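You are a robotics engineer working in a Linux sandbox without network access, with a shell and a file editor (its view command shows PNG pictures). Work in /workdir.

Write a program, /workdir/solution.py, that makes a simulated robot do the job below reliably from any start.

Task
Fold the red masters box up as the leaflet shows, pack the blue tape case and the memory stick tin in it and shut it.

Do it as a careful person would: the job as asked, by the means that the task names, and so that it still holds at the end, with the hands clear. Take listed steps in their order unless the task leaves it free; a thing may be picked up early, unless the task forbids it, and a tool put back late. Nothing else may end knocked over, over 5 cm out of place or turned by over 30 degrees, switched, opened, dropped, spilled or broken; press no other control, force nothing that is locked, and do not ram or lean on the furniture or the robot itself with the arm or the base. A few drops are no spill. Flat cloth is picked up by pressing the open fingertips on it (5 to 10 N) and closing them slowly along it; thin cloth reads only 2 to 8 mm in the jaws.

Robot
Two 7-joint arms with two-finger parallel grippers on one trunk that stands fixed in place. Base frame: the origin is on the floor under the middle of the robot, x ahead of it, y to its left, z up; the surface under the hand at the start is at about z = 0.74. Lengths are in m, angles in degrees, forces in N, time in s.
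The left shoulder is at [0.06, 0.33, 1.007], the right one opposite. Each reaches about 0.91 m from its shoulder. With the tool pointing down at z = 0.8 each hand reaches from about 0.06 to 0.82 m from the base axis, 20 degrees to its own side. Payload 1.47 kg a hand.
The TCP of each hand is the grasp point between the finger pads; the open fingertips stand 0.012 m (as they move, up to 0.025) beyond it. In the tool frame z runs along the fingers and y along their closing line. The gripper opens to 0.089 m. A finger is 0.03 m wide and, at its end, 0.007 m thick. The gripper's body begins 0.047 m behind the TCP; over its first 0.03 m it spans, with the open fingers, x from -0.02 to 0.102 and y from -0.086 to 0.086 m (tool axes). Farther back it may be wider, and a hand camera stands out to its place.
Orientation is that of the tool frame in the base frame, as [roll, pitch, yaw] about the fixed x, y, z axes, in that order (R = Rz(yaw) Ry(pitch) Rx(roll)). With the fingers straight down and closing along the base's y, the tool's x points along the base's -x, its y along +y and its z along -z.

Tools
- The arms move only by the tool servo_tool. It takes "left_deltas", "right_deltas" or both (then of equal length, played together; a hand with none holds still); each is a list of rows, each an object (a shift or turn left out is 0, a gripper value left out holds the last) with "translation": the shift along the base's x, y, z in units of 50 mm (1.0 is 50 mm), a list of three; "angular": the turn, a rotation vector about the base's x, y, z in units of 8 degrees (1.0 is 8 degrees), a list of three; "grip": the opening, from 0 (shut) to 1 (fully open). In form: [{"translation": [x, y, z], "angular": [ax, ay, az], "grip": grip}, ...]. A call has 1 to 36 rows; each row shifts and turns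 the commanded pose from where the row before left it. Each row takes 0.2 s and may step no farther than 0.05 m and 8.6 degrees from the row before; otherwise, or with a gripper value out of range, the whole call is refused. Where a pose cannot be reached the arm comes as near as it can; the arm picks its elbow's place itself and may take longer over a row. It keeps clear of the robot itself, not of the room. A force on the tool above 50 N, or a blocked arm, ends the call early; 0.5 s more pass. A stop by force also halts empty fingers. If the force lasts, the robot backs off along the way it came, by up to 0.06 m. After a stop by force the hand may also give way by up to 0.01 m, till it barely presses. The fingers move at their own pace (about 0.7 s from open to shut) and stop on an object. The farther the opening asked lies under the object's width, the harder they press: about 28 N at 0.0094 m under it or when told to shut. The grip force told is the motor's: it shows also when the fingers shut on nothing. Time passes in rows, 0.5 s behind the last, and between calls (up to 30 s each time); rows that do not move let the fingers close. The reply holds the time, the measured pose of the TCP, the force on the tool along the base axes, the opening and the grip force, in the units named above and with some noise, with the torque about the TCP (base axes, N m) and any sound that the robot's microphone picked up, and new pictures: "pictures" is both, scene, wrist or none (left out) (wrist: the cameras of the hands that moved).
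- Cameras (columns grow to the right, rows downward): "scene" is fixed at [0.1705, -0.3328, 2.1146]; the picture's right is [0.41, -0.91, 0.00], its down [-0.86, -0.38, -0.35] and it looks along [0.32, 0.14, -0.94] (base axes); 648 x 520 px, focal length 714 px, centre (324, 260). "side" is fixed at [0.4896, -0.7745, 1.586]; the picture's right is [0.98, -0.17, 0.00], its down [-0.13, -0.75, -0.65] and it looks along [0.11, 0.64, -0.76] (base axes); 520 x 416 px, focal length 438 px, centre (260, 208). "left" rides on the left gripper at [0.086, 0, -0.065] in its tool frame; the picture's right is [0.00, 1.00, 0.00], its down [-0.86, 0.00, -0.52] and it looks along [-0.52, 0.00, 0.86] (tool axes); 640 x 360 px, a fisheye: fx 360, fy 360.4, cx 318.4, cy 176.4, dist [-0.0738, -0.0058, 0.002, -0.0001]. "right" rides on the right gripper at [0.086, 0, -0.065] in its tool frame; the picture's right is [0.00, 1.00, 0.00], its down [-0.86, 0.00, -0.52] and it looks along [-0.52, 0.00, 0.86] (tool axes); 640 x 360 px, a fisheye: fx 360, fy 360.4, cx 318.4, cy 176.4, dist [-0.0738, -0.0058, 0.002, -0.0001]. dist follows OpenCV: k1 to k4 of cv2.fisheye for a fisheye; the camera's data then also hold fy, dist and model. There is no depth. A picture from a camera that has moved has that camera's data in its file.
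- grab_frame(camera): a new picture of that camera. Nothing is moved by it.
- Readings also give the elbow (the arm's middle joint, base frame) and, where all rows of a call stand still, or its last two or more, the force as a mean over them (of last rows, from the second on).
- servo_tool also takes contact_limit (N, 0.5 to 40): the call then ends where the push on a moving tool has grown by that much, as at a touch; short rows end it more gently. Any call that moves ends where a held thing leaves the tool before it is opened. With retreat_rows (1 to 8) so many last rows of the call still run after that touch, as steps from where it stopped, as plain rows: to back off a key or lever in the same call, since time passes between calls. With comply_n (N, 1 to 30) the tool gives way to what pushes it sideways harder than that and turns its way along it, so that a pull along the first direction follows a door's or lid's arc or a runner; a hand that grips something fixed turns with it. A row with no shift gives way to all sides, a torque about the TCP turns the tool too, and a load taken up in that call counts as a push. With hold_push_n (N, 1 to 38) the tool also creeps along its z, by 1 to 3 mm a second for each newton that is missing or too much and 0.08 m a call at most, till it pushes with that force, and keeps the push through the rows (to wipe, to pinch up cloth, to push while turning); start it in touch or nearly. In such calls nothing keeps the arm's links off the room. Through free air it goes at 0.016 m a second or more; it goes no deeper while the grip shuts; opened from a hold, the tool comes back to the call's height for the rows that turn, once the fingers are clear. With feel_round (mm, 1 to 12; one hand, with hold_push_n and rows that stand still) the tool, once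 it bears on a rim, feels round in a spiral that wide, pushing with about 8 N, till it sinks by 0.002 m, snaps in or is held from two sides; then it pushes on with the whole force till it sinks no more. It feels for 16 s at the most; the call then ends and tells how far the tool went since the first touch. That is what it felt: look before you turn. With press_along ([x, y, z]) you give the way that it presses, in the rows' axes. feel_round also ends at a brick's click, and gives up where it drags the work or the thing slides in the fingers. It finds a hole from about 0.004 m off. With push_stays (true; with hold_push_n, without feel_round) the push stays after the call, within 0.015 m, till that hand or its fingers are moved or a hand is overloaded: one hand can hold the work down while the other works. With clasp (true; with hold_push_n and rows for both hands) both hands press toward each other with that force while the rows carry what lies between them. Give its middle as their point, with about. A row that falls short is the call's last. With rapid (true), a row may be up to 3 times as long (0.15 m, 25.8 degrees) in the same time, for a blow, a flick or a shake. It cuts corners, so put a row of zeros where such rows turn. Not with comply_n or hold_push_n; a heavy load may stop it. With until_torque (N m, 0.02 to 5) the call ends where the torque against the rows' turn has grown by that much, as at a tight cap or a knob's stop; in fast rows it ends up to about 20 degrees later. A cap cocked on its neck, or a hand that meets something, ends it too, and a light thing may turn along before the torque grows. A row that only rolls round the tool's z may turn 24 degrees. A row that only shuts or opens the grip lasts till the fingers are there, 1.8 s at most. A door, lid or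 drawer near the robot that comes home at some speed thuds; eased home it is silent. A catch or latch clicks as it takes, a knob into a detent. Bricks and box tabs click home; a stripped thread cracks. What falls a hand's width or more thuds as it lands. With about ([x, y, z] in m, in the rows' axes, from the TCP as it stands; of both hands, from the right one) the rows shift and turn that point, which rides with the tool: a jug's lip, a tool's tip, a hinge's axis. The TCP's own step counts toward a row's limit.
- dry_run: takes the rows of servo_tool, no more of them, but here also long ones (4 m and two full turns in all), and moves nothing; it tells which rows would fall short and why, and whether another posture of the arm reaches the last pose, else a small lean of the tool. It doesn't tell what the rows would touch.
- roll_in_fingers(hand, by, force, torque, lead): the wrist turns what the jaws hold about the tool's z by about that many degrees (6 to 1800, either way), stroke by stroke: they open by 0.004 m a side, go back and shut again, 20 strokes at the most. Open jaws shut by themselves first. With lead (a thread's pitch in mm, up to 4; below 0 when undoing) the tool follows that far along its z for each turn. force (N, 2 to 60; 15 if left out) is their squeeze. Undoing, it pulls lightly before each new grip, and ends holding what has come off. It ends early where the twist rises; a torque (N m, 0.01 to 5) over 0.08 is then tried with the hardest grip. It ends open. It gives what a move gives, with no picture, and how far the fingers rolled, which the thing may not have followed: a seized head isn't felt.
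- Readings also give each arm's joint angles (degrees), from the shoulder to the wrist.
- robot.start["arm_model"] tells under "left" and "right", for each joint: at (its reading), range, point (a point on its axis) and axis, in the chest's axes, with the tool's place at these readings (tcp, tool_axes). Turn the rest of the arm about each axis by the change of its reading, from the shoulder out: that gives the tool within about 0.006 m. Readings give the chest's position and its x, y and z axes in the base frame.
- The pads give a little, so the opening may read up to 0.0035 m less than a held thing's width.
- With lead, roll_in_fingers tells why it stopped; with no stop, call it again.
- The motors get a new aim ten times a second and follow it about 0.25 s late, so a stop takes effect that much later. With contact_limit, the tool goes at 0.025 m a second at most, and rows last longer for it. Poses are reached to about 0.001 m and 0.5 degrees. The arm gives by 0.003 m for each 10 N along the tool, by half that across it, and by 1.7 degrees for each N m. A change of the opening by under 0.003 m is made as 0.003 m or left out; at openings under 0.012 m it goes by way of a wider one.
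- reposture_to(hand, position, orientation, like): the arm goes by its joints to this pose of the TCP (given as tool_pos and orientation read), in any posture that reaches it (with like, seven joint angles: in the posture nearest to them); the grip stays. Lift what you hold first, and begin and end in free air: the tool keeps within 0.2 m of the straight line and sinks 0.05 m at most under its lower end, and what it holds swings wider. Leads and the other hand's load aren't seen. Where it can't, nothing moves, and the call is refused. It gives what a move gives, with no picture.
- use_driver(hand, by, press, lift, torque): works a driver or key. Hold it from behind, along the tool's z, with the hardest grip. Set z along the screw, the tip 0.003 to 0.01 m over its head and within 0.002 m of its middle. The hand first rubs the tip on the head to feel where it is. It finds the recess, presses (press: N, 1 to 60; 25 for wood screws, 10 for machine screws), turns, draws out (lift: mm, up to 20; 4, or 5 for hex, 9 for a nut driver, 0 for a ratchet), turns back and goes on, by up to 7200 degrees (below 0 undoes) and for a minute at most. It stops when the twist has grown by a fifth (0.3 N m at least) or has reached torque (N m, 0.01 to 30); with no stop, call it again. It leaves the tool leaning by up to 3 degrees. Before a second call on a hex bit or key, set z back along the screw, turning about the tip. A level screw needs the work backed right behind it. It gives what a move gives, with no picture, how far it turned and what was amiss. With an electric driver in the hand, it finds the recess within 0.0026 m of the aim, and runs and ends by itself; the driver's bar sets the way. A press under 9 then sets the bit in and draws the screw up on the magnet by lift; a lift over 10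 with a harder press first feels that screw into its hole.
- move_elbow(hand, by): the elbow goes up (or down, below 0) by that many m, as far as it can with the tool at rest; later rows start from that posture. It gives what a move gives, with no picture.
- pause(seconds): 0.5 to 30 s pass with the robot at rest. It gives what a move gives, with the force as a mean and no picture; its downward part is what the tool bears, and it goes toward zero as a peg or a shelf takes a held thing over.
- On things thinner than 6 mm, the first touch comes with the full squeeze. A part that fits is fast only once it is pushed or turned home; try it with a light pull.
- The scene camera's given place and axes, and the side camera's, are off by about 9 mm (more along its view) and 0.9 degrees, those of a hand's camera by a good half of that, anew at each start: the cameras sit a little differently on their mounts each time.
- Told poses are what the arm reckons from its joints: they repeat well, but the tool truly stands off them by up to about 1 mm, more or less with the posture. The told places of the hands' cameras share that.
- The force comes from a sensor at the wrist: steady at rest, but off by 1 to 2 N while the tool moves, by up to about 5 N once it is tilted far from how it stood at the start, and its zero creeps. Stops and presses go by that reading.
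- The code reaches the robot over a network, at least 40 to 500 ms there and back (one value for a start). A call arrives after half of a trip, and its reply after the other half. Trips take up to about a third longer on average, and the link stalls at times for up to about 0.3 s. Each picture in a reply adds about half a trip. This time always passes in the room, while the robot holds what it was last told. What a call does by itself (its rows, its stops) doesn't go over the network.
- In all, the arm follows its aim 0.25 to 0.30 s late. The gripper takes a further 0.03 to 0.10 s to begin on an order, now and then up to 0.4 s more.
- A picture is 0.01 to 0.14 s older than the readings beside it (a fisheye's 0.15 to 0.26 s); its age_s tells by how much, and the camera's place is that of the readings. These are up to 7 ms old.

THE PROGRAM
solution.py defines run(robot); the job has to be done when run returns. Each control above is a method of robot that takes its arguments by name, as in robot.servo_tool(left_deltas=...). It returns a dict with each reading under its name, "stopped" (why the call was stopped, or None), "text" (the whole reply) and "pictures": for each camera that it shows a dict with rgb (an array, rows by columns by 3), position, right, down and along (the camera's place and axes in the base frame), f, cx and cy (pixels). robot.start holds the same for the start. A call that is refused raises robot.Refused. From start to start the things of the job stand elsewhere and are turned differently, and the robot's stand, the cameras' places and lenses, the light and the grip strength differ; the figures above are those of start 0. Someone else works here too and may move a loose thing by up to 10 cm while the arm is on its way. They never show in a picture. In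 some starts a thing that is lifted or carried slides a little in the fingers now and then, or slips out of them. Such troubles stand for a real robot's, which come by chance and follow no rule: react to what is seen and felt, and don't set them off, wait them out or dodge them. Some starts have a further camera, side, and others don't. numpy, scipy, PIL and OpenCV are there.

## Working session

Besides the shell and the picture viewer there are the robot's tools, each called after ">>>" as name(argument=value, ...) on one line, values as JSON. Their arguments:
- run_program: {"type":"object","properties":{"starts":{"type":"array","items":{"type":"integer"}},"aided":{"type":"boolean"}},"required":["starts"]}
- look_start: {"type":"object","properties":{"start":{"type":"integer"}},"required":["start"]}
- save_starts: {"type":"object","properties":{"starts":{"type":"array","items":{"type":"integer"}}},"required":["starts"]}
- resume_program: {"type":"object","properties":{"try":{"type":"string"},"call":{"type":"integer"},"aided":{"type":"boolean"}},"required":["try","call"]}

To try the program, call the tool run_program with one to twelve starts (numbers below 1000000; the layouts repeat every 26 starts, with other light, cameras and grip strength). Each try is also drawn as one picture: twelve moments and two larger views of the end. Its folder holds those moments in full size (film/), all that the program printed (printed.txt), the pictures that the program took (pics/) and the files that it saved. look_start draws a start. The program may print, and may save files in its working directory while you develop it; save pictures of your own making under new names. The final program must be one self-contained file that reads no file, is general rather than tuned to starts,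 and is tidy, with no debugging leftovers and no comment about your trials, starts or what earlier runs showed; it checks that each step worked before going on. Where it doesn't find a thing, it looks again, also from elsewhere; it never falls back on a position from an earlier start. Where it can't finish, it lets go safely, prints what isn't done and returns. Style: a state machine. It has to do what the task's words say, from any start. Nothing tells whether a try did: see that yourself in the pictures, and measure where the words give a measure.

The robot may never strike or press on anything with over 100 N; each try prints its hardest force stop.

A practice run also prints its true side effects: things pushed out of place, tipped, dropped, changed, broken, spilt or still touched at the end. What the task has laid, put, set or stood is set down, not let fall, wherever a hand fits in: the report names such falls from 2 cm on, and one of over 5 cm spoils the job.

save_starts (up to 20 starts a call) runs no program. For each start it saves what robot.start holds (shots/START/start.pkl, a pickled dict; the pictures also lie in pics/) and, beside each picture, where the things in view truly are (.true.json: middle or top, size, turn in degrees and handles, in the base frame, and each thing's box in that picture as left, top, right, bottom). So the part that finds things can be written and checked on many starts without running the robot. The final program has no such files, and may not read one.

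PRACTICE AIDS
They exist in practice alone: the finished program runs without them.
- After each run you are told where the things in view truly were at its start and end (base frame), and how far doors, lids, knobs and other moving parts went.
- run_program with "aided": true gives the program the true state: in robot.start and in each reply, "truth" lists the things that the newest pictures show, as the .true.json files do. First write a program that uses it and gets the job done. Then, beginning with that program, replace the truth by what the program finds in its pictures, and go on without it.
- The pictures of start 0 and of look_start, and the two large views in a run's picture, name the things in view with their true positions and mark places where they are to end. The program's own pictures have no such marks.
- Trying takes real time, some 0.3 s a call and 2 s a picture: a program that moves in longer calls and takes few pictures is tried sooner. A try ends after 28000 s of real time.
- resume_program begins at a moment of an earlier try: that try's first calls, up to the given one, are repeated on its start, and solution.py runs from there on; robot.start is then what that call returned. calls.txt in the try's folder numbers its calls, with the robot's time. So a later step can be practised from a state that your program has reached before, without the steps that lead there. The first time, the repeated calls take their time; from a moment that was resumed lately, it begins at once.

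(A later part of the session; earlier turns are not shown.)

```bash
cd /workdir && cat src/1_base.py src/2_hand.py src/3_box.py
```

```text
"""Fold the masters box, pack the tape case and the tin in it, and shut it.

Lengths are in mm, angles in degrees and forces in N; z = 0 is the table top.
The box frame has its origin in the middle of the box's floor, x toward the lid
and y toward its left side.
"""
import re

import cv2
import numpy as np
from scipy.optimize import least_squares
from scipy.spatial.transform import Rotation

TABLE_HEIGHT = 740.0
FULL_OPENING = 88.9


class StepFailed(Exception):
    """A step did not have its effect; it may be tried again."""


class Slipped(StepFailed):
    """What the hand carried has left the fingers."""


def sin(angle):
    return np.sin(np.radians(angle))


def cos(angle):
    return np.cos(np.radians(angle))


def wrap(angle, middle=0.0):
    return (angle - middle + 180) % 360 - 180 + middle


def turn_z(angle):
    return Rotation.from_euler('z', angle, degrees=True)


def to_mm(position):
    return np.array(position) * 1000 - [0, 0, TABLE_HEIGHT]


def to_metres(point):
    return list((point + [0, 0, TABLE_HEIGHT]) / 1000)


class Frame:
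    """A place and a heading on the table."""

    def __init__(self, x=0.0, y=0.0, yaw=0.0):
        self.x, self.y, self.yaw = x, y, yaw
        self.origin = np.array([x, y, 0.0])
        self.turn = turn_z(yaw)
        self.matrix = self.turn.as_matrix()

    def to_world(self, points):
        return np.asarray(points, float) @ self.matrix.T + self.origin

    def to_local(self, points):
        return (np.asarray(points, float) - self.origin) @ self.matrix

    def distance(self, other):
        return np.hypot(self.x - other.x, self.y - other.y)

    def near(self, other, distance, angle):
        return self.distance(other) < distance and abs(wrap(self.yaw - other.yaw)) < angle


WORLD = Frame()


# ---------------------------------------------------------------- hands

def tip(x, y, z, azimuth, lean=(0, 0), width=0):
    """A hand pose: the middle of the fingertips, the way that the camera stands out,
    the lean of the hand's upper end toward x and y, and the opening."""
    return np.array([x, y, z, azimuth, *lean, width], float)


def lean_turn(lean):
    return Rotation.from_rotvec(np.radians([-lean[1], lean[0], 0]))


def corner(point, offset, azimuth, lean=(0, 0), width=0):
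    """The pose that brings the spot at a level offset from the fingertips' middle to a point."""
    middle = np.array(point, float) - lean_turn(lean).apply([*offset, 0])
    return tip(*middle, azimuth, lean, width)


def changed(pose, z=None, width=None):
    pose = pose.copy()
    if z is not None:
        pose[2] = z
    if width is not None:
        pose[6] = width
    return pose


def finger_reach(width):
    """How far the fingertips stand beyond the TCP at this opening."""
    return np.sqrt(55 ** 2 - (width / 2 - 9) ** 2) - 30


def widened(pose, width):
    """An upright pose with another opening and the same TCP."""
    return changed(pose, pose[2] + finger_reach(pose[6]) - finger_reach(width), width)


class Hand:
    """One arm. Paths are lists of tip poses in a frame."""

    FINGERS_DOWN = Rotation.from_euler('x', 180, degrees=True)
    STILL = {'translation': [0, 0, 0]}

    def __init__(self, robot, name):
        self.robot, self.name = robot, name
        self.side = 1 if name == 'left' else -1
        self.shoulder = np.array([60.0, 330.0 * self.side])
        self.mid_azimuth = -35 * self.side
        self.parking = tip(300, 450 * self.side, 220, 90 * self.side)
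        self.reading = robot.start
        self.clicks = 0
        self.holding = False
        self.width = self.opening()
        self.aim = self.tool()

    def tool(self):
        return (to_mm(self.reading[self.name + '_tool_pos']),
                Rotation.from_euler('xyz', self.reading[self.name + '_orientation'], degrees=True))

    def opening(self):
        return self.reading[self.name + '_opening'] * 1000

    def force(self, frame):
        force = self.reading.get(self.name + '_mean force', self.reading[self.name + '_wrist_force'])
        return np.array(force) @ frame.matrix

    def measured(self, frame):
        return self._pose_of(frame, *self.tool(), self.opening())

    def aimed(self, frame):
        return self._pose_of(frame, *self.aim, self.width)

    def _pose_of(self, frame, tcp, turn, width):
        middle = frame.to_local(tcp + turn.apply([0, 0, finger_reach(width)]))
        local = frame.turn.inv() * turn
        up = local.apply([0, 0, -1])
        lean = up[:2] * np.degrees(np.arccos(min(1, up[2]))) / max(1e-9, np.hypot(*up[:2]))
        out = (lean_turn(lean).inv() * local).apply([1, 0, 0])
        azimuth = wrap(np.degrees(np.arctan2(out[1], out[0])), self.mid_azimuth - frame.yaw)
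        return tip(*middle, azimuth, lean, width)

    def _tool_at(self, frame, pose):
        turn = frame.turn * lean_turn(pose[4:6]) * turn_z(pose[3]) * self.FINGERS_DOWN
        return frame.to_world(pose[:3]) - turn.apply([0, 0, finger_reach(pose[6])]), turn

    def _servo(self, rows, **options):
        self.reading = self.robot.servo_tool(**{self.name + '_deltas': rows}, **options)
        self.clicks += sum(line.count('click') for line in self.reading['text'].split('\n') if 'heard' in line)
        return self.reading['stopped']

    def move(self, frame, path, step=45, still=0, carrying=False, **options):
        """Follow the path in rows of at most step mm. Tells whether a touch ended it."""
        poses, last = [], self.aimed(frame)
        for pose in np.atleast_2d(path).copy():
            pose[3] = wrap(pose[3], self.mid_azimuth - frame.yaw)
            change = pose - last
            travel = np.linalg.norm(change[:3]) + 0.45 * np.linalg.norm(change[4:6])
            count = int(np.ceil(max(travel / step, np.linalg.norm(change[3:6]) / 8, 1) - 1e-6))
            poses += [last + change * (i + 1) / count for i in range(count)]
            last = pose
        return self._follow([(*self._tool_at(frame, p), p[6]) for p in poses + [last] * still], carrying, options)

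    def _follow(self, targets, carrying, options):
        while targets:
            rows, taken = [], []
            while targets and len(rows) < 36:
                tcp, turn, width = targets.pop(0)
                shift = (tcp - self.aim[0]) / 50
                twist = np.degrees((turn * self.aim[1].inv()).as_rotvec()) / 8
                count = int(max(np.linalg.norm(shift), np.linalg.norm(twist) / 1.05)) + 1
                if rows and len(rows) + count > 36:
                    targets.insert(0, (tcp, turn, width))
                    break
                row = {'translation': list(shift / count), 'angular': list(twist / count)}
                if abs(width - self.width) > 1e-6:
                    row['grip'] = float(np.clip(width / FULL_OPENING, 0, 1))
                rows += [row] * count
                taken += [(tcp, turn, width)] * count
                self.aim, self.width = (tcp, turn), width
            stopped = self._servo(rows, **options)
            if not stopped and 'out of reach' not in self.reading['text']:
                continue
            self.aim = self.tool()
            if stopped and 'as was asked' in stopped:
                return True
            self.width = self.opening()
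            if not stopped or 'held thing left' not in stopped:
                raise StepFailed(f'the {self.name} arm {stopped or "cannot reach"}')
            if carrying:
                raise Slipped(f'the load left the {self.name} hand')
            row = int(re.search(r'row (\d+)', stopped).group(1))
            targets = taken[min(row, len(taken)) - 1:] + targets
        return False

    def fly(self, frame, path, **options):
        """Move through free air, and count from where the hand then truly stands."""
        self.move(frame, path, still=2, **options)
        self.aim = self.tool()

    def travel(self, frame, pose, height=110):
        """Go up to this height at least, across, and down to a pose in free air."""
        here = self.aimed(frame)
        self.fly(frame, [changed(here, max(here[2], height)), changed(pose, max(pose[2], height)), pose])

    def lower(self, frame, pose):
        """Come down from above to a pose between things, gently on the last part."""
        above = changed(pose, max(55, pose[2] + 15))
        self.travel(frame, above, min(110, max(above[2], self.aimed(frame)[2])))
        if self.move(frame, pose, still=2, contact_limit=7):
            raise StepFailed(f'the {self.name} hand met something on its way down')

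    def grip(self, width):
        self._follow([(*self.aim, width)] * 3, False, {})

    def park(self):
        if np.linalg.norm(self.aimed(WORLD)[:3] - self.parking[:3]) > 10:
            try:
                self.rise()
                self.travel(WORLD, self.parking)
            except StepFailed:
                self.reposture(self.parking)

    def wait(self, seconds):
        self.reading = self.robot.pause(seconds=seconds)

    def press(self, force, give=0.23):
        """Bear down on what lies just under the fingertips, and keep that push up. The arm gives
        outward under it (mm for each N), which a shift toward the shoulder makes up for."""
        inward = self.shoulder - self.aim[0][:2]
        shift = {'translation': [*(inward / np.linalg.norm(inward) * give * force / 50 / 6), 0]}
        self.holding = True
        stopped = self._servo([self.STILL] * 3 + [shift] * 6 + [self.STILL] * 3,
                              hold_push_n=force, push_stays=True, press_along=[0, 0, -1])
        self.aim = self.tool()
        if stopped:
            raise StepFailed(f'the {self.name} arm {stopped}')

    def rise(self, z=110):
        """Go straight up to this height, if the hand is under it."""
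        pose = self.aimed(WORLD)
        for _ in range(2 if self.holding else 1):
            self.fly(WORLD, changed(pose, z=max(z, pose[2])))
        self.holding = False

    def slide_with(self, frame, stations):
        """Take what the hand pinches, which stands at frame, through these frames."""
        pose, targets = self.aimed(frame), []
        for goal in stations:
            change = np.array([goal.x - frame.x, goal.y - frame.y, goal.yaw - frame.yaw])
            count = int(max(np.hypot(*change[:2]) / 15, abs(change[2]) / 4)) + 1
            for i in range(count):
                between = Frame(*([frame.x, frame.y, frame.yaw] + change * (i + 1) / count))
                targets.append((*self._tool_at(between, pose), self.width))
            frame = goal
        self._follow(targets, True, {})

    def reposture(self, pose):
        """Go to a pose by the joints, with the elbow up and the wrist in the middle of its range."""
        tcp, turn = self._tool_at(WORLD, pose)
        like = self._joints_for(np.array(to_metres(tcp)), turn, [35, 10, 0, 110, 0, 60, self.side * pose[3] + 35])
        self.reading = self.robot.reposture_to(hand=self.name, position=to_metres(tcp), like=like,
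                                               orientation=list(turn.as_euler('xyz', degrees=True)))
        self.aim = self.tool()

    def _joints_for(self, position, turn, seed):
        start = self.robot.start
        model = start['arm_model'][self.name]
        chest, axes = np.array(start['chest position']), np.array(start['chest axes'])
        points, directions = np.array(model['point']) @ axes + chest, np.array(model['axis']) @ axes
        directions /= np.linalg.norm(directions, axis=1)[:, None]

        def error(joints):
            tcp = np.array(model['tcp']) @ axes + chest
            tool = Rotation.from_matrix((np.array(model['tool_axes']) @ axes).T)
            for i in reversed(range(7)):
                joint = Rotation.from_rotvec(directions[i] * np.radians(joints[i] - model['at'][i]))
                tcp, tool = joint.apply(tcp - points[i]) + points[i], joint * tool
            return np.r_[tcp - position, 0.3 * (tool * turn.inv()).as_rotvec(), 1e-4 * (joints - seed)]

        return list(least_squares(error, np.array(seed, float)).x)


# ---------------------------------------------------------------- the box

CARD = 3.0
FRONT_HINGE, BACK_HINGE, SIDE_HINGE, EAR_HINGE = -71.5, 71.5, 91.5, 68.0
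WALL, WALL_TOP, INNER_WALL = 38.1, 6.8, 35.0
LID_HINGE, FLAP_HINGE, WING_HINGE = 109.6, 242.5, 87.0
WING, FLAP = 29.5, 31.0
RIM = WALL + CARD


def mirrored(half):
    return half + [(x, -y) for x, y in reversed(half)]


def blank_panels():
    """name: (parent, a point on its hinge, the way that it stands out when flat, its outline when flat)"""
    panels = {
        'floor': (None, (BACK_HINGE, 0), (-1, 0), mirrored([(-71.5, 91.5), (71.5, 91.5)])),
        'front': ('floor', (FRONT_HINGE, 0), (-1, 0), mirrored([(-109.6, 91.5), (-71.5, 91.5)])),
        'wall top': ('front', (-109.6, 0), (-1, 0), mirrored([(-116.4, 88.5), (-109.6, 88.5)])),
        'inner': ('wall top', (-116.4, 0), (-1, 0),
                  mirrored([(-152, 32), (-155.3, 36), (-155.3, 64), (-152, 68), (-152, 86), (-116.4, 88.5)])),
        'back': ('floor', (BACK_HINGE, 0), (1, 0), mirrored([(71.5, 91.5), (109.6, 91.5)])),
        'lid': ('back', (LID_HINGE, 0), (1, 0), mirrored([(109.6, 87), (242.5, 87)])),
        'flap': ('lid', (FLAP_HINGE, 0), (1, 0), mirrored([(242.5, 82.5), (273.3, 70.5)])),
    }
    ears = {-1: [(-68, 95), (-117, 95), (-117, 117.5), (-96.5, 127.5), (-68, 127.5)],
            1: [(68, 95), (114.5, 95), (114.5, 117), (95, 127.5), (68, 127.5)]}
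    wing = [(116.5, 87), (117.5, 93), (128, 104.5), (139, 112), (151, 116.7), (226, 116.7), (236.5, 87)]
    for s in (1, -1):
        panels['side', s] = ('floor', (0, s * SIDE_HINGE), (0, s),
                             [(-68, s * 91.5), (-68, s * 129.5), (68, s * 129.5), (68, s * 91.5)])
        panels['wing', s] = ('lid', (0, s * WING_HINGE), (0, s), [(x, s * y) for x, y in wing])
        for end in (1, -1):
            panels['ear', s, end] = (('side', s), (end * EAR_HINGE, 0), (end, 0), [(x, s * y) for x, y in ears[end]])
    return panels


class BoxShape:
    """The card's panels, and points along their borders, for any fold angles."""

    def __init__(self):
        self.panels = blank_panels()
        self.rows, points, normals = {}, [], []
        for name, (_, _, _, outline) in self.panels.items():
            outline, first = np.array(outline, float), len(points)
            sense = np.sign(cv2.contourArea(outline.astype(np.float32), oriented=True))
            for a, b in zip(outline, np.roll(outline, -1, axis=0)):
                length = np.linalg.norm(b - a)
                count = int(length / 4) + 1
                points += [a + (b - a) * (i + 0.5) / count for i in range(count)]
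                normals += [np.array([b[1] - a[1], a[0] - b[0]]) * sense / length] * count
            self.rows[name] = slice(first, len(points))
        self.flat = np.c_[points, np.full(len(points), CARD / 2)]
        self.flat_normals = np.c_[normals, np.zeros(len(points))]

    def folded(self, angles):
        """The border points in the middle of the card, their outward normals and the panels' normals."""
        placed = {None: (np.eye(3), np.zeros(3))}
        points, outward, faces = (np.empty_like(self.flat) for _ in range(3))
        for name, (parent, hinge, out, _) in self.panels.items():
            matrix, shift = placed[parent]
            if angles.get(name):
                fold = lean_turn(-np.array(out) * angles[name]).as_matrix()
                pivot = np.array([*hinge, CARD / 2])
                matrix, shift = matrix @ fold, shift + matrix @ (pivot - fold @ pivot)
            placed[name], rows = (matrix, shift), self.rows[name]
            points[rows] = self.flat[rows] @ matrix.T + shift
            outward[rows] = self.flat_normals[rows] @ matrix.T
            faces[rows] = matrix[:, 2]
        return points, outward, faces


BOX = BoxShape()
```

```bash
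cd /workdir && cat src/5_folding.py
```

```text
# ---------------------------------------------------------------- folding moves, in the box's frame

def lift_edge(hand, box, hinge, out, length, azimuth):
    """Raise a panel that lies flat: push a pad against its free edge, and follow the edge upward."""
    push = 15

    def pad(distance, z):
        return corner([*(hinge + out * distance), z], out * 20, azimuth, out * 7, 40)

    def height():
        return hand.measured(box)[2] - pad(0, 0)[2]

    distance, z = length + 6, -1.5
    hand.lower(box, pad(distance, 4))
    free = hand.force(box)
    for advance in [8] + [4] * 8:
        hand.move(box, pad(distance, z), step=3, still=2)
        force = hand.force(box) - free
        z = max(-6, z + np.clip((force[2] - 5) * 0.4, -1.5, 1.5))
        if force[:2] @ out > push - 1.5:
            break
        distance -= advance if advance > 4 else min(advance, push - force[:2] @ out)
    else:
        raise StepFailed('the pad found no edge to push')
    ground, reached = height(), 0
    z += 0.4 * np.clip(force[2], 0, 5)
    for angle in (7, 15, 24, 34, 45, 56):
        felt = (hand.force(box) - free)[:2] @ out
        if felt < 4:
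            break
        z += max(0, length * sin(angle) - height() + ground)
        distance -= np.clip(push * cos(angle) - felt + 1, -2, 6) + length * (cos(reached) - cos(angle))
        reached = angle
        hand.move(box, pad(distance, z), step=3, still=2)
    hand.move(box, [pad(length + 6, length * 0.7), pad(length + 10, 45)], step=15)
    if reached < 34:
        raise StepFailed('the edge slipped off the pad')


def overfold(hand, box, hinge, out, length, azimuth, top):
    """Push a raised panel over to the angle top with the shut fingers, and hold it till its crease has set."""
    half = abs(out @ [cos(azimuth), sin(azimuth)]) * 8 + 7

    def finger(distance, z):
        return tip(*(hinge + out * (distance + half)), z, azimuth)

    def behind(angle, radius=length - 7):
        return finger(radius * cos(angle) + 1.5 * sin(angle), 1.5 + radius * sin(angle) - 1.5 * cos(angle))

    hand.lower(box, finger(length + 6, 4))
    free = hand.force(box)
    hand.move(box, [finger(length - 4, 4), finger(length * cos(45) - 4, 8), finger(length * cos(65) - 3, 16)], step=4)
    height = behind(top, length)[2]
    end = finger(length * cos(top) - 6, height)
    hand.move(box, [behind(angle) for angle in np.linspace(90, top - 15, 5)] + [end], step=6, still=4)
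    for _ in range(3):
        short = hand.measured(box)[2] - height
        if short < 0.5:
            break
        end[2] -= short
        hand.move(box, end, still=3)
    hand.wait(3)
    resisted = np.linalg.norm(hand.force(box) - free)
    hand.move(box, [behind(angle) for angle in np.linspace(top - 10, 70, 5)] + [finger(18, 30), finger(28, 70)], step=10)
    if resisted < 1.5:
        raise StepFailed('the panel got away from the finger')


def fold_ear(hand, box, side, end):
    """Sweep an ear of a standing side inward, well past square."""
    def behind(angle, z=None):
        along, normal = np.array([end * cos(angle), -side * sin(angle)]), np.array([end * sin(angle), side * cos(angle)])
        place = [end * EAR_HINGE, side * 93] + 28 * along + (1.5 + np.abs(normal) @ [7, 15]) * normal
        return tip(*place, z or np.interp(angle, [60, 110, 130], [6, 14, 7]), 90 * side)

    hand.lower(box, behind(-55))
    hand.move(box, [behind(angle) for angle in range(-45, 146, 10)], still=12)
    hand.move(box, [behind(angle) for angle in range(125, 59, -20)] + [behind(60, 70)])


def square_side(hand, box, side):
    """Nudge a side inward till its ears stand on the floor."""
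    hand.lower(box, tip(0, side * 122, 30, 90 * side))
    hand.move(box, tip(0, side * 103, 30, 90 * side), step=2, contact_limit=4)
    hand.move(box, [tip(0, side * 122, 32, 90 * side), tip(0, side * 130, 70, 90 * side)])


def strip_point(folds, distance, offset=1.5):
    """A point (x, z) on the outer face of the inner wall, for the three fold angles of the front strip."""
    point, angle = np.array([FRONT_HINGE, 1.5]), 0
    for fold, length in zip(folds, (WALL, WALL_TOP, distance)):
        angle += fold
        point = point + length * np.array([-cos(angle), sin(angle)])
    return point + offset * np.array([-sin(angle), -cos(angle)])


def raise_front(hand, box):
    """Raise the flat front strip. One finger lifts its edge a little by friction, the other gets under it."""
    def fingers(x, z, drop=0, twist=0, lean=0):
        return corner([x - 25 * abs(sin(twist)), 0, z - drop * 22 / 51], (15, 0), -twist,
                      (lean, -np.degrees(np.arcsin(drop / 51))), 44)

    def under(angle):
        if angle > 70:
            x, z = strip_point((angle, 0, 0), 17)
            return fingers(x + 4, z, lean=-20)
        lean, depth = np.interp(angle, [10, 30], [0, 20]), np.interp(angle, [10, 50], [8, 18])
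        x, z = strip_point((angle, 0, 0), INNER_WALL + 0.6)
        return fingers(x + depth * sin(lean) + np.interp(angle, [10, 30], [6, 4]), z - depth * cos(lean), lean=-lean)

    hand.travel(box, tip(-160, 80, 55, 90), 55)
    hand.lower(box, fingers(-160, 4, twist=5))
    free = hand.force(box)
    hand.move(box, fingers(-160, -2, twist=5), step=2, still=2)
    ground, x = hand.measured(box)[2] - 0.3, -149
    for _ in range(5):
        hand.move(box, fingers(x, ground, twist=5), step=3, still=2)
        missing = 8 + (hand.force(box) - free)[0]
        if missing < 1.5:
            break
        x += min(4, missing)
    else:
        raise StepFailed('the finger found no edge to push')
    hand.move(box, fingers(x + 1, ground + 15, 11, 5), step=3, still=1)
    hand.move(box, [fingers(x + 1, ground + 15, 11, twist) for twist in (2.5, 0, -2.5, -5)], still=1)
    hand.move(box, [fingers(x + 1, ground + 5, 0, -5), fingers(x + 1, ground + 5)], step=5, still=1)
    hand.move(box, [under(angle) for angle in (15, 20, 25, 30, 40, 50, 60, 70, 80, 90)], step=6, still=3)
    hand.move(box, [under(angle) for angle in (70, 50, 35)] + [fingers(-165, 45)], step=15)


def crease_wall_top(hand, box):
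    """Push the raised strip upright and then over, so that its two creases set."""
    def finger(x, z):
        return tip(x - 7, 0, z, 90)

    hand.fly(box, finger(-160, 35))
    hand.move(box, [finger(*strip_point((angle, 0, 0), 21)) for angle in range(30, 91, 10)], step=10)
    for point in ((-58, 67), (-48, 62), (-43, 55), (-44, 48), (-52, 45), (-62, 44)):
        hand.move(box, finger(*point), step=4)
    hand.press(25)
    hand.wait(3)
    hand.rise(55)
    hand.move(box, [finger(-75, 66), finger(-100, 66)], step=8)


def roll_inner_wall(hand, box):
    """With one pad outside the front wall, draw the inner wall down and against it with the other."""
    def pad(x, z, lean, width=None):
        width = width or (x + 75) / cos(lean)
        return corner([x, 0, z], (width / 2, 0), 90, (lean, 0), width)

    arc = [pad(FRONT_HINGE - 3 + 58 * sin(angle), 58 * cos(angle), -27, 40) for angle in range(-30, 31, 10)]
    hand.fly(box, arc[0])
    hand.move(box, arc, step=5, still=1)
    hand.move(box, pad(-45, 41, -20), step=3, still=2)
    hand.move(box, pad(-45, 32, -15), step=3, still=2)
    hand.move(box, [pad(-45, 22, -8), pad(-47, 12, 0)], step=3, still=2)
    for x, z in ((-52, 11), (-56, 14), (-60, 18), (-63, 21), (-66, 25), (-66, 12)):
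        hand.move(box, pad(x, z, 0), step=2, still=1)
    hand.move(box, tip(-68, 0, 12, 90), still=3)
    thickness = hand.opening()
    hand.grip(44)
    hand.rise(75)
    if thickness > 12:
        raise StepFailed('the inner wall did not come down')


def press_tabs_home(hand, box):
    hand.lower(box, tip(-66, 0, 52, 90))
    hand.move(box, tip(-66, 0, 25, 90), step=2, contact_limit=15)
    hand.rise(70)


def crease_back_wall(hand, box):
    """With the front wall in the fingers, tip the tray up about the back wall's crease and down again."""
    x, y, z, azimuth = hand.aimed(box)[:4]
    path = [corner([BACK_HINGE + (1.5 - z) * -sin(angle), y, 1.5 + (z - 1.5) * cos(angle)], (BACK_HINGE - x, 0),
                   azimuth, (angle, 0)) for angle in range(0, 61, 5)]
    hand.move(box, path, step=15, still=5, carrying=True)
    hand.move(box, path[::-1], step=15, still=1, carrying=True)


def lid_point(back, lid, distance):
    """A point (x, z) on the lid's outer face."""
    angle = back + lid
    return np.array([BACK_HINGE + WALL * cos(back) + distance * cos(angle) + 1.5 * sin(angle),
                     1.5 + WALL * sin(back) + distance * sin(angle) - 1.5 * cos(angle)])


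def swing_lid(pusher, guide, box, start):
    """Swing the lid over. The guide holds the front wall down, and the flap slides down its finger into the box."""
    def finger(point, lean=15):
        return corner([point[0], 0, point[1]], (-15, 0), 0, (lean, 0))

    def under_edge(back):
        return lid_point(back, 0, 134.4) - 25 * np.array([sin(15), cos(15)])

    guide.lower(box, tip(-73, 0, 47, 180, (-10, 0)))
    guide.press(15, give=0)
    pusher.lower(box, finger(under_edge(start) + [20, -5]))
    pusher.move(box, [finger(under_edge(back)) for back in np.arange(start, 76, 5)]
                + [finger(lid_point(89, lid, 110)) for lid in (0, 10, 20)], step=10)
    pusher.move(box, [finger(lid_point(90, lid, 110)) for lid in (30, 40, 50, 60)], step=6)
    if pusher.move(box, [finger(lid_point(90, lid, 110)) for lid in (65, 70, 75, 78, 81)], step=4, contact_limit=14):
        raise StepFailed('the lid jams')
    guide.move(box, [tip(-76, 0, 47, 180, (-10, 0)), tip(-95, 0, 52, 180, (-10, 0)), tip(-150, 0, 90, 180, (-10, 0))], step=5)
    guide.park()
    pusher.move(box, [finger(lid_point(90, lid, 110), lean) for lid, lean in ((84, 9), (87, 4), (89, 0), (92, 0))],
                step=4, contact_limit=20)
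    pusher.wait(3)
    pusher.move(box, finger(lid_point(90, 90, 110) + [0, 15], 0), step=3)
```

```bash
cd /workdir && cat src/6_job.py
```

```text
# ---------------------------------------------------------------- the job

TRAY_PLACE = Frame(500, 140, 0)
LID_PLACE = Frame(510, -30, 90)
TAPE_ASIDE, TAPE_READY, TIN_READY = Frame(520, 440, 90), Frame(500, -195, 90), Frame(500, -320, 90)
TABLE = Frame(510, 0)
SIDES = {('side', 1): 8, ('side', -1): 8}


class Job:
    """What is known of the things, and one method for each state. A state looks first and skips what is done."""

    def __init__(self, robot):
        self.robot = robot
        self.left, self.right = Hand(robot, 'left'), Hand(robot, 'right')
        self.hands = {1: self.left, -1: self.right}
        self.fixed_cameras = [name for name in ('scene', 'side') if name in robot.start['pictures']]
        self.mounts = {name: np.zeros(6) for name in ('left', 'right', 'scene', 'side')}
        self.tape, self.tin = Item('tape case', (80, 57, 16), True), Item('tin', (94, 44, 17), False)
        self.box, self.angles = None, {}

    # looking

    def view(self, camera):
        return View(self.robot.grab_frame(camera=camera)['pictures'][camera], self.mounts[camera])

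    def view_from(self, hand, frame, pose):
        hand.travel(frame, pose)
        return self.view(hand.name)

    def clear_hands(self):
        for hand in sorted(self.hands.values(), key=lambda hand: hand.holding):
            hand.park()

    def find_box(self):
        """Search the whole table for the box."""
        self.clear_hands()
        for camera in self.fixed_cameras:
            view = self.view(camera)
            frame = search_box(view, self.angles)
            if frame:
                frame, _, count, _ = fit_box([view], frame, self.angles)
                if count > 60:
                    self.box = frame
                    return
        raise StepFailed('the box is not to be seen')

    def fit(self, views, loose=None, reaches=(14, 7, 4, 3)):
        frame, angles, count, share = fit_box(views, self.box, self.angles, loose, reaches=reaches)
        if count < 40 or share < 0.55:
            raise StepFailed('the box does not look as expected')
        self.box, self.angles = frame, angles

    def overview(self, hand):
        """A view along the box from over its front, with the other hand out of the way."""
        self.hands[-hand.side].park()
        return self.view_from(hand, self.box, tip(-50, 0, 190, 180, width=FULL_OPENING))

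    def measure_box(self, hand, loose=None):
        """Measure the box, and search for it anew if it has been moved."""
        try:
            self.fit([self.overview(hand)], loose)
        except StepFailed:
            self.find_box()
            self.fit([self.overview(hand)], loose, reaches=(40, 20, 10, 5, 3))

    def guesses(self, item):
        if item.frame:
            yield item.frame
        self.clear_hands()
        for camera in self.fixed_cameras:
            yield from search_item(self.view(camera), item, TABLE, 230, 560)[:3]
        yield from (Frame(490, y) for y in (400, 270, 140, 10, -120, -250, -380))

    def find_item(self, item):
        """Look where the item was, then where the fixed cameras show its like, then all along the table."""
        for guess in self.guesses(item):
            hand = self.hands[1 if guess.y > 0 else -1]
            self.hands[-hand.side].park()
            pose = tip(min(guess.x, 560), guess.y + 15 * hand.side, 150, 90 * hand.side, width=FULL_OPENING)
            places = search_item(self.view_from(hand, WORLD, pose), item, Frame(*pose[:2]), 200, 160)
            if places:
                item.frame = places[0]
                return hand
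        raise StepFailed(f'the {item.name} is not to be seen')

    # handling the items

    def pick(self, item):
        """Grip the item across its width, looking at it again from just above."""
        for _ in range(4):
            hand = self.find_item(item)
            for _ in range(2):
                azimuth = item.frame.yaw + 180 * round((50 * hand.side - item.frame.yaw) / 180)
                pose = tip(item.frame.x, item.frame.y, 3, azimuth, width=item.width)
                hand.travel(WORLD, changed(pose, 55, item.width + 28), 55)
                frame, sharpness = fit_item(self.view(hand.name), item, item.frame)
                if sharpness < 0.15:
                    break
                moved, item.frame = frame.distance(item.frame), frame
                if moved < 6:
                    pose[:2] = frame.x, frame.y
                    hand.lower(WORLD, widened(pose, item.width + 28))
                    hand.grip(item.width - 7)
                    self.check_grip(hand, item)
                    return hand
        raise StepFailed(f'the {item.name} does not lie still')

    def check_grip(self, hand, item):
        if abs(hand.opening() - item.width + 1) > 4:
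            raise Slipped(f'the {item.name} is not in the fingers')

    def carry(self, hand, item, goal, floor=0):
        """Take the item low over the table to goal, set it down and let go."""
        start = hand.aimed(WORLD)
        azimuth = goal.yaw + 180 * round((np.clip(start[3], -80, 80) - goal.yaw) / 180)
        end = tip(goal.x, goal.y, start[2] + floor, azimuth, width=hand.width)
        item.frame = None
        hand.move(WORLD, changed(start, start[2] + 48), step=12, carrying=True)
        hand.move(WORLD, changed(end, start[2] + 48), step=25, carrying=True)
        self.check_grip(hand, item)
        hand.move(WORLD, changed(end, end[2] - 4), carrying=True, contact_limit=5)
        if hand.measured(WORLD)[2] > end[2] + 12:
            raise StepFailed(f'the {item.name} met something on its way down')
        hand.grip(item.width + 14)
        hand.rise()
        item.frame = goal

    def put_aside(self, item, goal):
        self.carry(self.pick(item), item, goal)
        self.find_item(item)
        if item.frame.distance(goal) > 25:
            raise StepFailed(f'the {item.name} is not where it was put')

    # handling the box

    def hold_box(self, holder, pose, loose=None):
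        """Press the box on the table with one hand, and measure it again with the other."""
        self.measure_box(holder, loose)
        holder.lower(self.box, pose)
        holder.press(35)

    def look_beside(self, hand, side, loose=None):
        self.fit([self.view_from(hand, self.box, tip(30, 130 * side, 170, 90 * side, width=FULL_OPENING))], loose)

    def pinch(self, hand, pose, thickness):
        hand.lower(self.box, widened(pose, 36))
        hand.grip(0)
        if abs(hand.opening() - thickness) > 3:
            raise StepFailed('the wall is not in the fingers')

    def fold_side(self, worker, side):
        holder, name = self.hands[-worker.side], ('side', side)
        hinge, out = np.array([0, side * SIDE_HINGE]), np.array([0, side])
        self.hold_box(holder, tip(0, -50 * side, 7, -90 * side, width=55))
        self.look_beside(worker, side)
        if self.angles.get(name, 0) < 17:
            lift_edge(worker, self.box, hinge, out, WALL, 0)
            self.angles[name] = 28
        overfold(worker, self.box, hinge, out, WALL, 90 * side, 148)
        self.angles.update({name: 87, ('ear', side, 1): -20, ('ear', side, -1): -20})
        worker.park()
        self.measure_box(holder, {name: 10, ('ear', side, 1): 15, ('ear', side, -1): 15})

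    def fold_ears(self, side):
        worker, holder = self.hands[side], self.hands[-side]
        self.hold_box(holder, tip(0, -40 * side, 7, -90 * side, width=55))
        self.look_beside(worker, side)
        for end in (-1, 1):
            fold_ear(worker, self.box, side, end)
            self.angles['ear', side, end] = 83
        square_side(worker, self.box, side)
        worker.park()
        self.measure_box(holder, SIDES)

    # the states

    def survey(self):
        """Find the blank, and learn from its outline how the hands' cameras sit on their mounts."""
        for hand in self.hands.values():
            hand.reposture(hand.parking)
            hand.fly(WORLD, hand.parking)
            self.mounts[hand.name][:] = 0
        self.find_box()
        middle, views = Frame(*self.box.to_world([60, 0, 0])[:2]), []
        for hand in (self.right, self.left):
            for x, y, azimuth in ((-50, 110, 90), (-160, 20, 185), (-110, -30, 250))[:2 + (hand is self.left)]:
                views.append(self.view_from(hand, middle, tip(x, y * hand.side, 200, azimuth * hand.side, width=FULL_OPENING)))
            hand.park()
        self.box = fit_box(views, self.box, {}, reaches=(40, 20, 10))[0]
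        self.box, _, count, share = fit_box(views, self.box, {}, calibrate=True, reaches=(14, 7, 4, 3))
        if count < 400 or share < 0.7:
            raise StepFailed('the views of the blank do not agree')

    def make_room(self):
        self.find_item(self.tape)
        if self.tape.frame.distance(TAPE_ASIDE) > 25:
            self.put_aside(self.tape, TAPE_ASIDE)
        self.find_item(self.tin)
        if self.tin.corners()[:, 1].max() > -255:
            self.put_aside(self.tin, TIN_READY)

    def fold_first_side(self):
        self.fold_side(self.left, 1 if cos(self.box.yaw) > 0 else -1)

    def move_blank(self):
        """Slide the blank by its standing side to where both hands reach all round it."""
        side = max((1, -1), key=lambda side: self.angles.get(('side', side), 0))
        self.measure_box(self.left)
        self.box = Frame(self.box.x, self.box.y, wrap(self.box.yaw, 120))
        stations = [Frame(500, 80, self.box.yaw), Frame(500, 80, 0)] if self.box.yaw > 60 else []
        self.pinch(self.left, tip(0, side * 92, 14, -180 if self.box.yaw > 100 else 0), CARD)
        self.left.slide_with(self.box, stations + [TRAY_PLACE])
        self.box = TRAY_PLACE
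        self.left.grip(30)
        self.measure_box(self.left)
        if not self.box.near(TRAY_PLACE, 15, 6):
            raise StepFailed('the blank did not follow the hand')

    def fold_second_side(self):
        side = min((1, -1), key=lambda side: self.angles.get(('side', side), 0))
        self.fold_side(self.hands[side], side)

    def fold_right_ears(self):
        self.fold_ears(-1)

    def fold_left_ears(self):
        self.fold_ears(1)

    def fold_front(self):
        self.hold_box(self.right, tip(35, -30, 11, -90, (0, -18), 25))
        self.look_beside(self.left, 1)
        raise_front(self.left, self.box)
        self.angles['front'] = 44
        crease_wall_top(self.left, self.box)
        self.angles.update({'front': 53, 'wall top': 57, 'inner': 24})
        self.left.clicks = 0
        roll_inner_wall(self.left, self.box)
        press_tabs_home(self.left, self.box)
        if self.left.clicks < 2:
            raise StepFailed('the tabs did not click')
        self.angles.update({'front': 89, 'wall top': 85, 'inner': 95})
        self.left.park()
        self.measure_box(self.right, SIDES)

    def fetch_tape(self):
        self.put_aside(self.tape, TAPE_READY)

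    def fold_back_wall(self):
        self.measure_box(self.right)
        self.pinch(self.right, tip(-68, 30, 18, -90), 8.5)
        self.right.slide_with(self.box, [LID_PLACE])
        self.box = LID_PLACE
        crease_back_wall(self.right, self.box)
        self.right.grip(36)
        self.angles['back'] = 22
        self.measure_box(self.right, {'back': 10, 'lid': 4})

    def fold_wings_and_flap(self):
        holder, worker, back = self.right, self.left, self.angles['back']

        def on_lid(angle):
            return corner([BACK_HINGE + 88 * cos(angle), 0, 5 + 88 * sin(angle)], (-7, 0), -90, (-28, 0))

        holder.travel(self.box, on_lid(back + 15))
        holder.move(self.box, [on_lid(angle) for angle in np.linspace(back + 15, 0, 6)], step=6, still=2)
        holder.press(35, give=0)
        self.angles['floor'] = back
        self.fit([self.view_from(worker, self.box, tip(260, 0, 170, 0, width=FULL_OPENING))], {'floor': 10, 'back': 10})
        for side in (1, -1):
            hinge, out = np.array([190, side * WING_HINGE]), np.array([0, side])
            worker.travel(self.box, tip(300, side * 110, 70, 0), 70)
            lift_edge(worker, self.box, hinge, out, WING, 0)
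            overfold(worker, self.box, hinge, out, WING, 0, 160)
            self.angles['wing', side] = 90
            worker.travel(self.box, tip(300, side * 110, 70, 0), 70)
        hinge, out = np.array([FLAP_HINGE, 0]), np.array([1, 0])
        lift_edge(worker, self.box, hinge, out, FLAP, -90)
        overfold(worker, self.box, hinge, out, FLAP, 0, 132)
        self.angles.update({'flap': 77, 'floor': 0})
        worker.park()
        holder.rise()
        self.measure_box(holder, {'back': 10, 'lid': 4, 'flap': 10, ('wing', 1): 10, ('wing', -1): 10})

    def pack(self, item, y):
        self.measure_box(self.right, {'back': 5})
        self.carry(self.pick(item), item, Frame(*self.box.to_world([6, y, 0])[:2], self.box.yaw), CARD)

    def pack_tape(self):
        self.pack(self.tape, 36)

    def pack_tin(self):
        self.pack(self.tin, -40)

    def shut_lid(self):
        self.measure_box(self.right, {'back': 5})
        swing_lid(self.left, self.right, self.box, self.angles['back'])
        self.angles.update({'back': 88, 'lid': 93})
        self.measure_box(self.right, {'back': 5, 'lid': 5})

    def let_go(self):
        self.clear_hands()


STATES = ('survey', 'make_room', 'fold_first_side', 'move_blank', 'fold_second_side', 'fold_right_ears',
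          'fold_left_ears', 'fold_front', 'fetch_tape', 'fold_back_wall', 'fold_wings_and_flap',
          'pack_tape', 'pack_tin', 'shut_lid')
ATTEMPTS = 1


def run(robot):
    job, state, attempt = Job(robot), 0, 1
    while state < len(STATES):
        try:
            getattr(job, STATES[state])()
            state, attempt = state + 1, 1
        except (StepFailed, robot.Refused) as trouble:
            print(f'{STATES[state]}: {trouble}')
            job.let_go()
            if attempt == ATTEMPTS:
                print('Not done:', ', '.join(STATES[state:]).replace('_', ' '))
                return
            attempt += 1
    job.let_go()
    print('The box is folded, packed and shut.')
```

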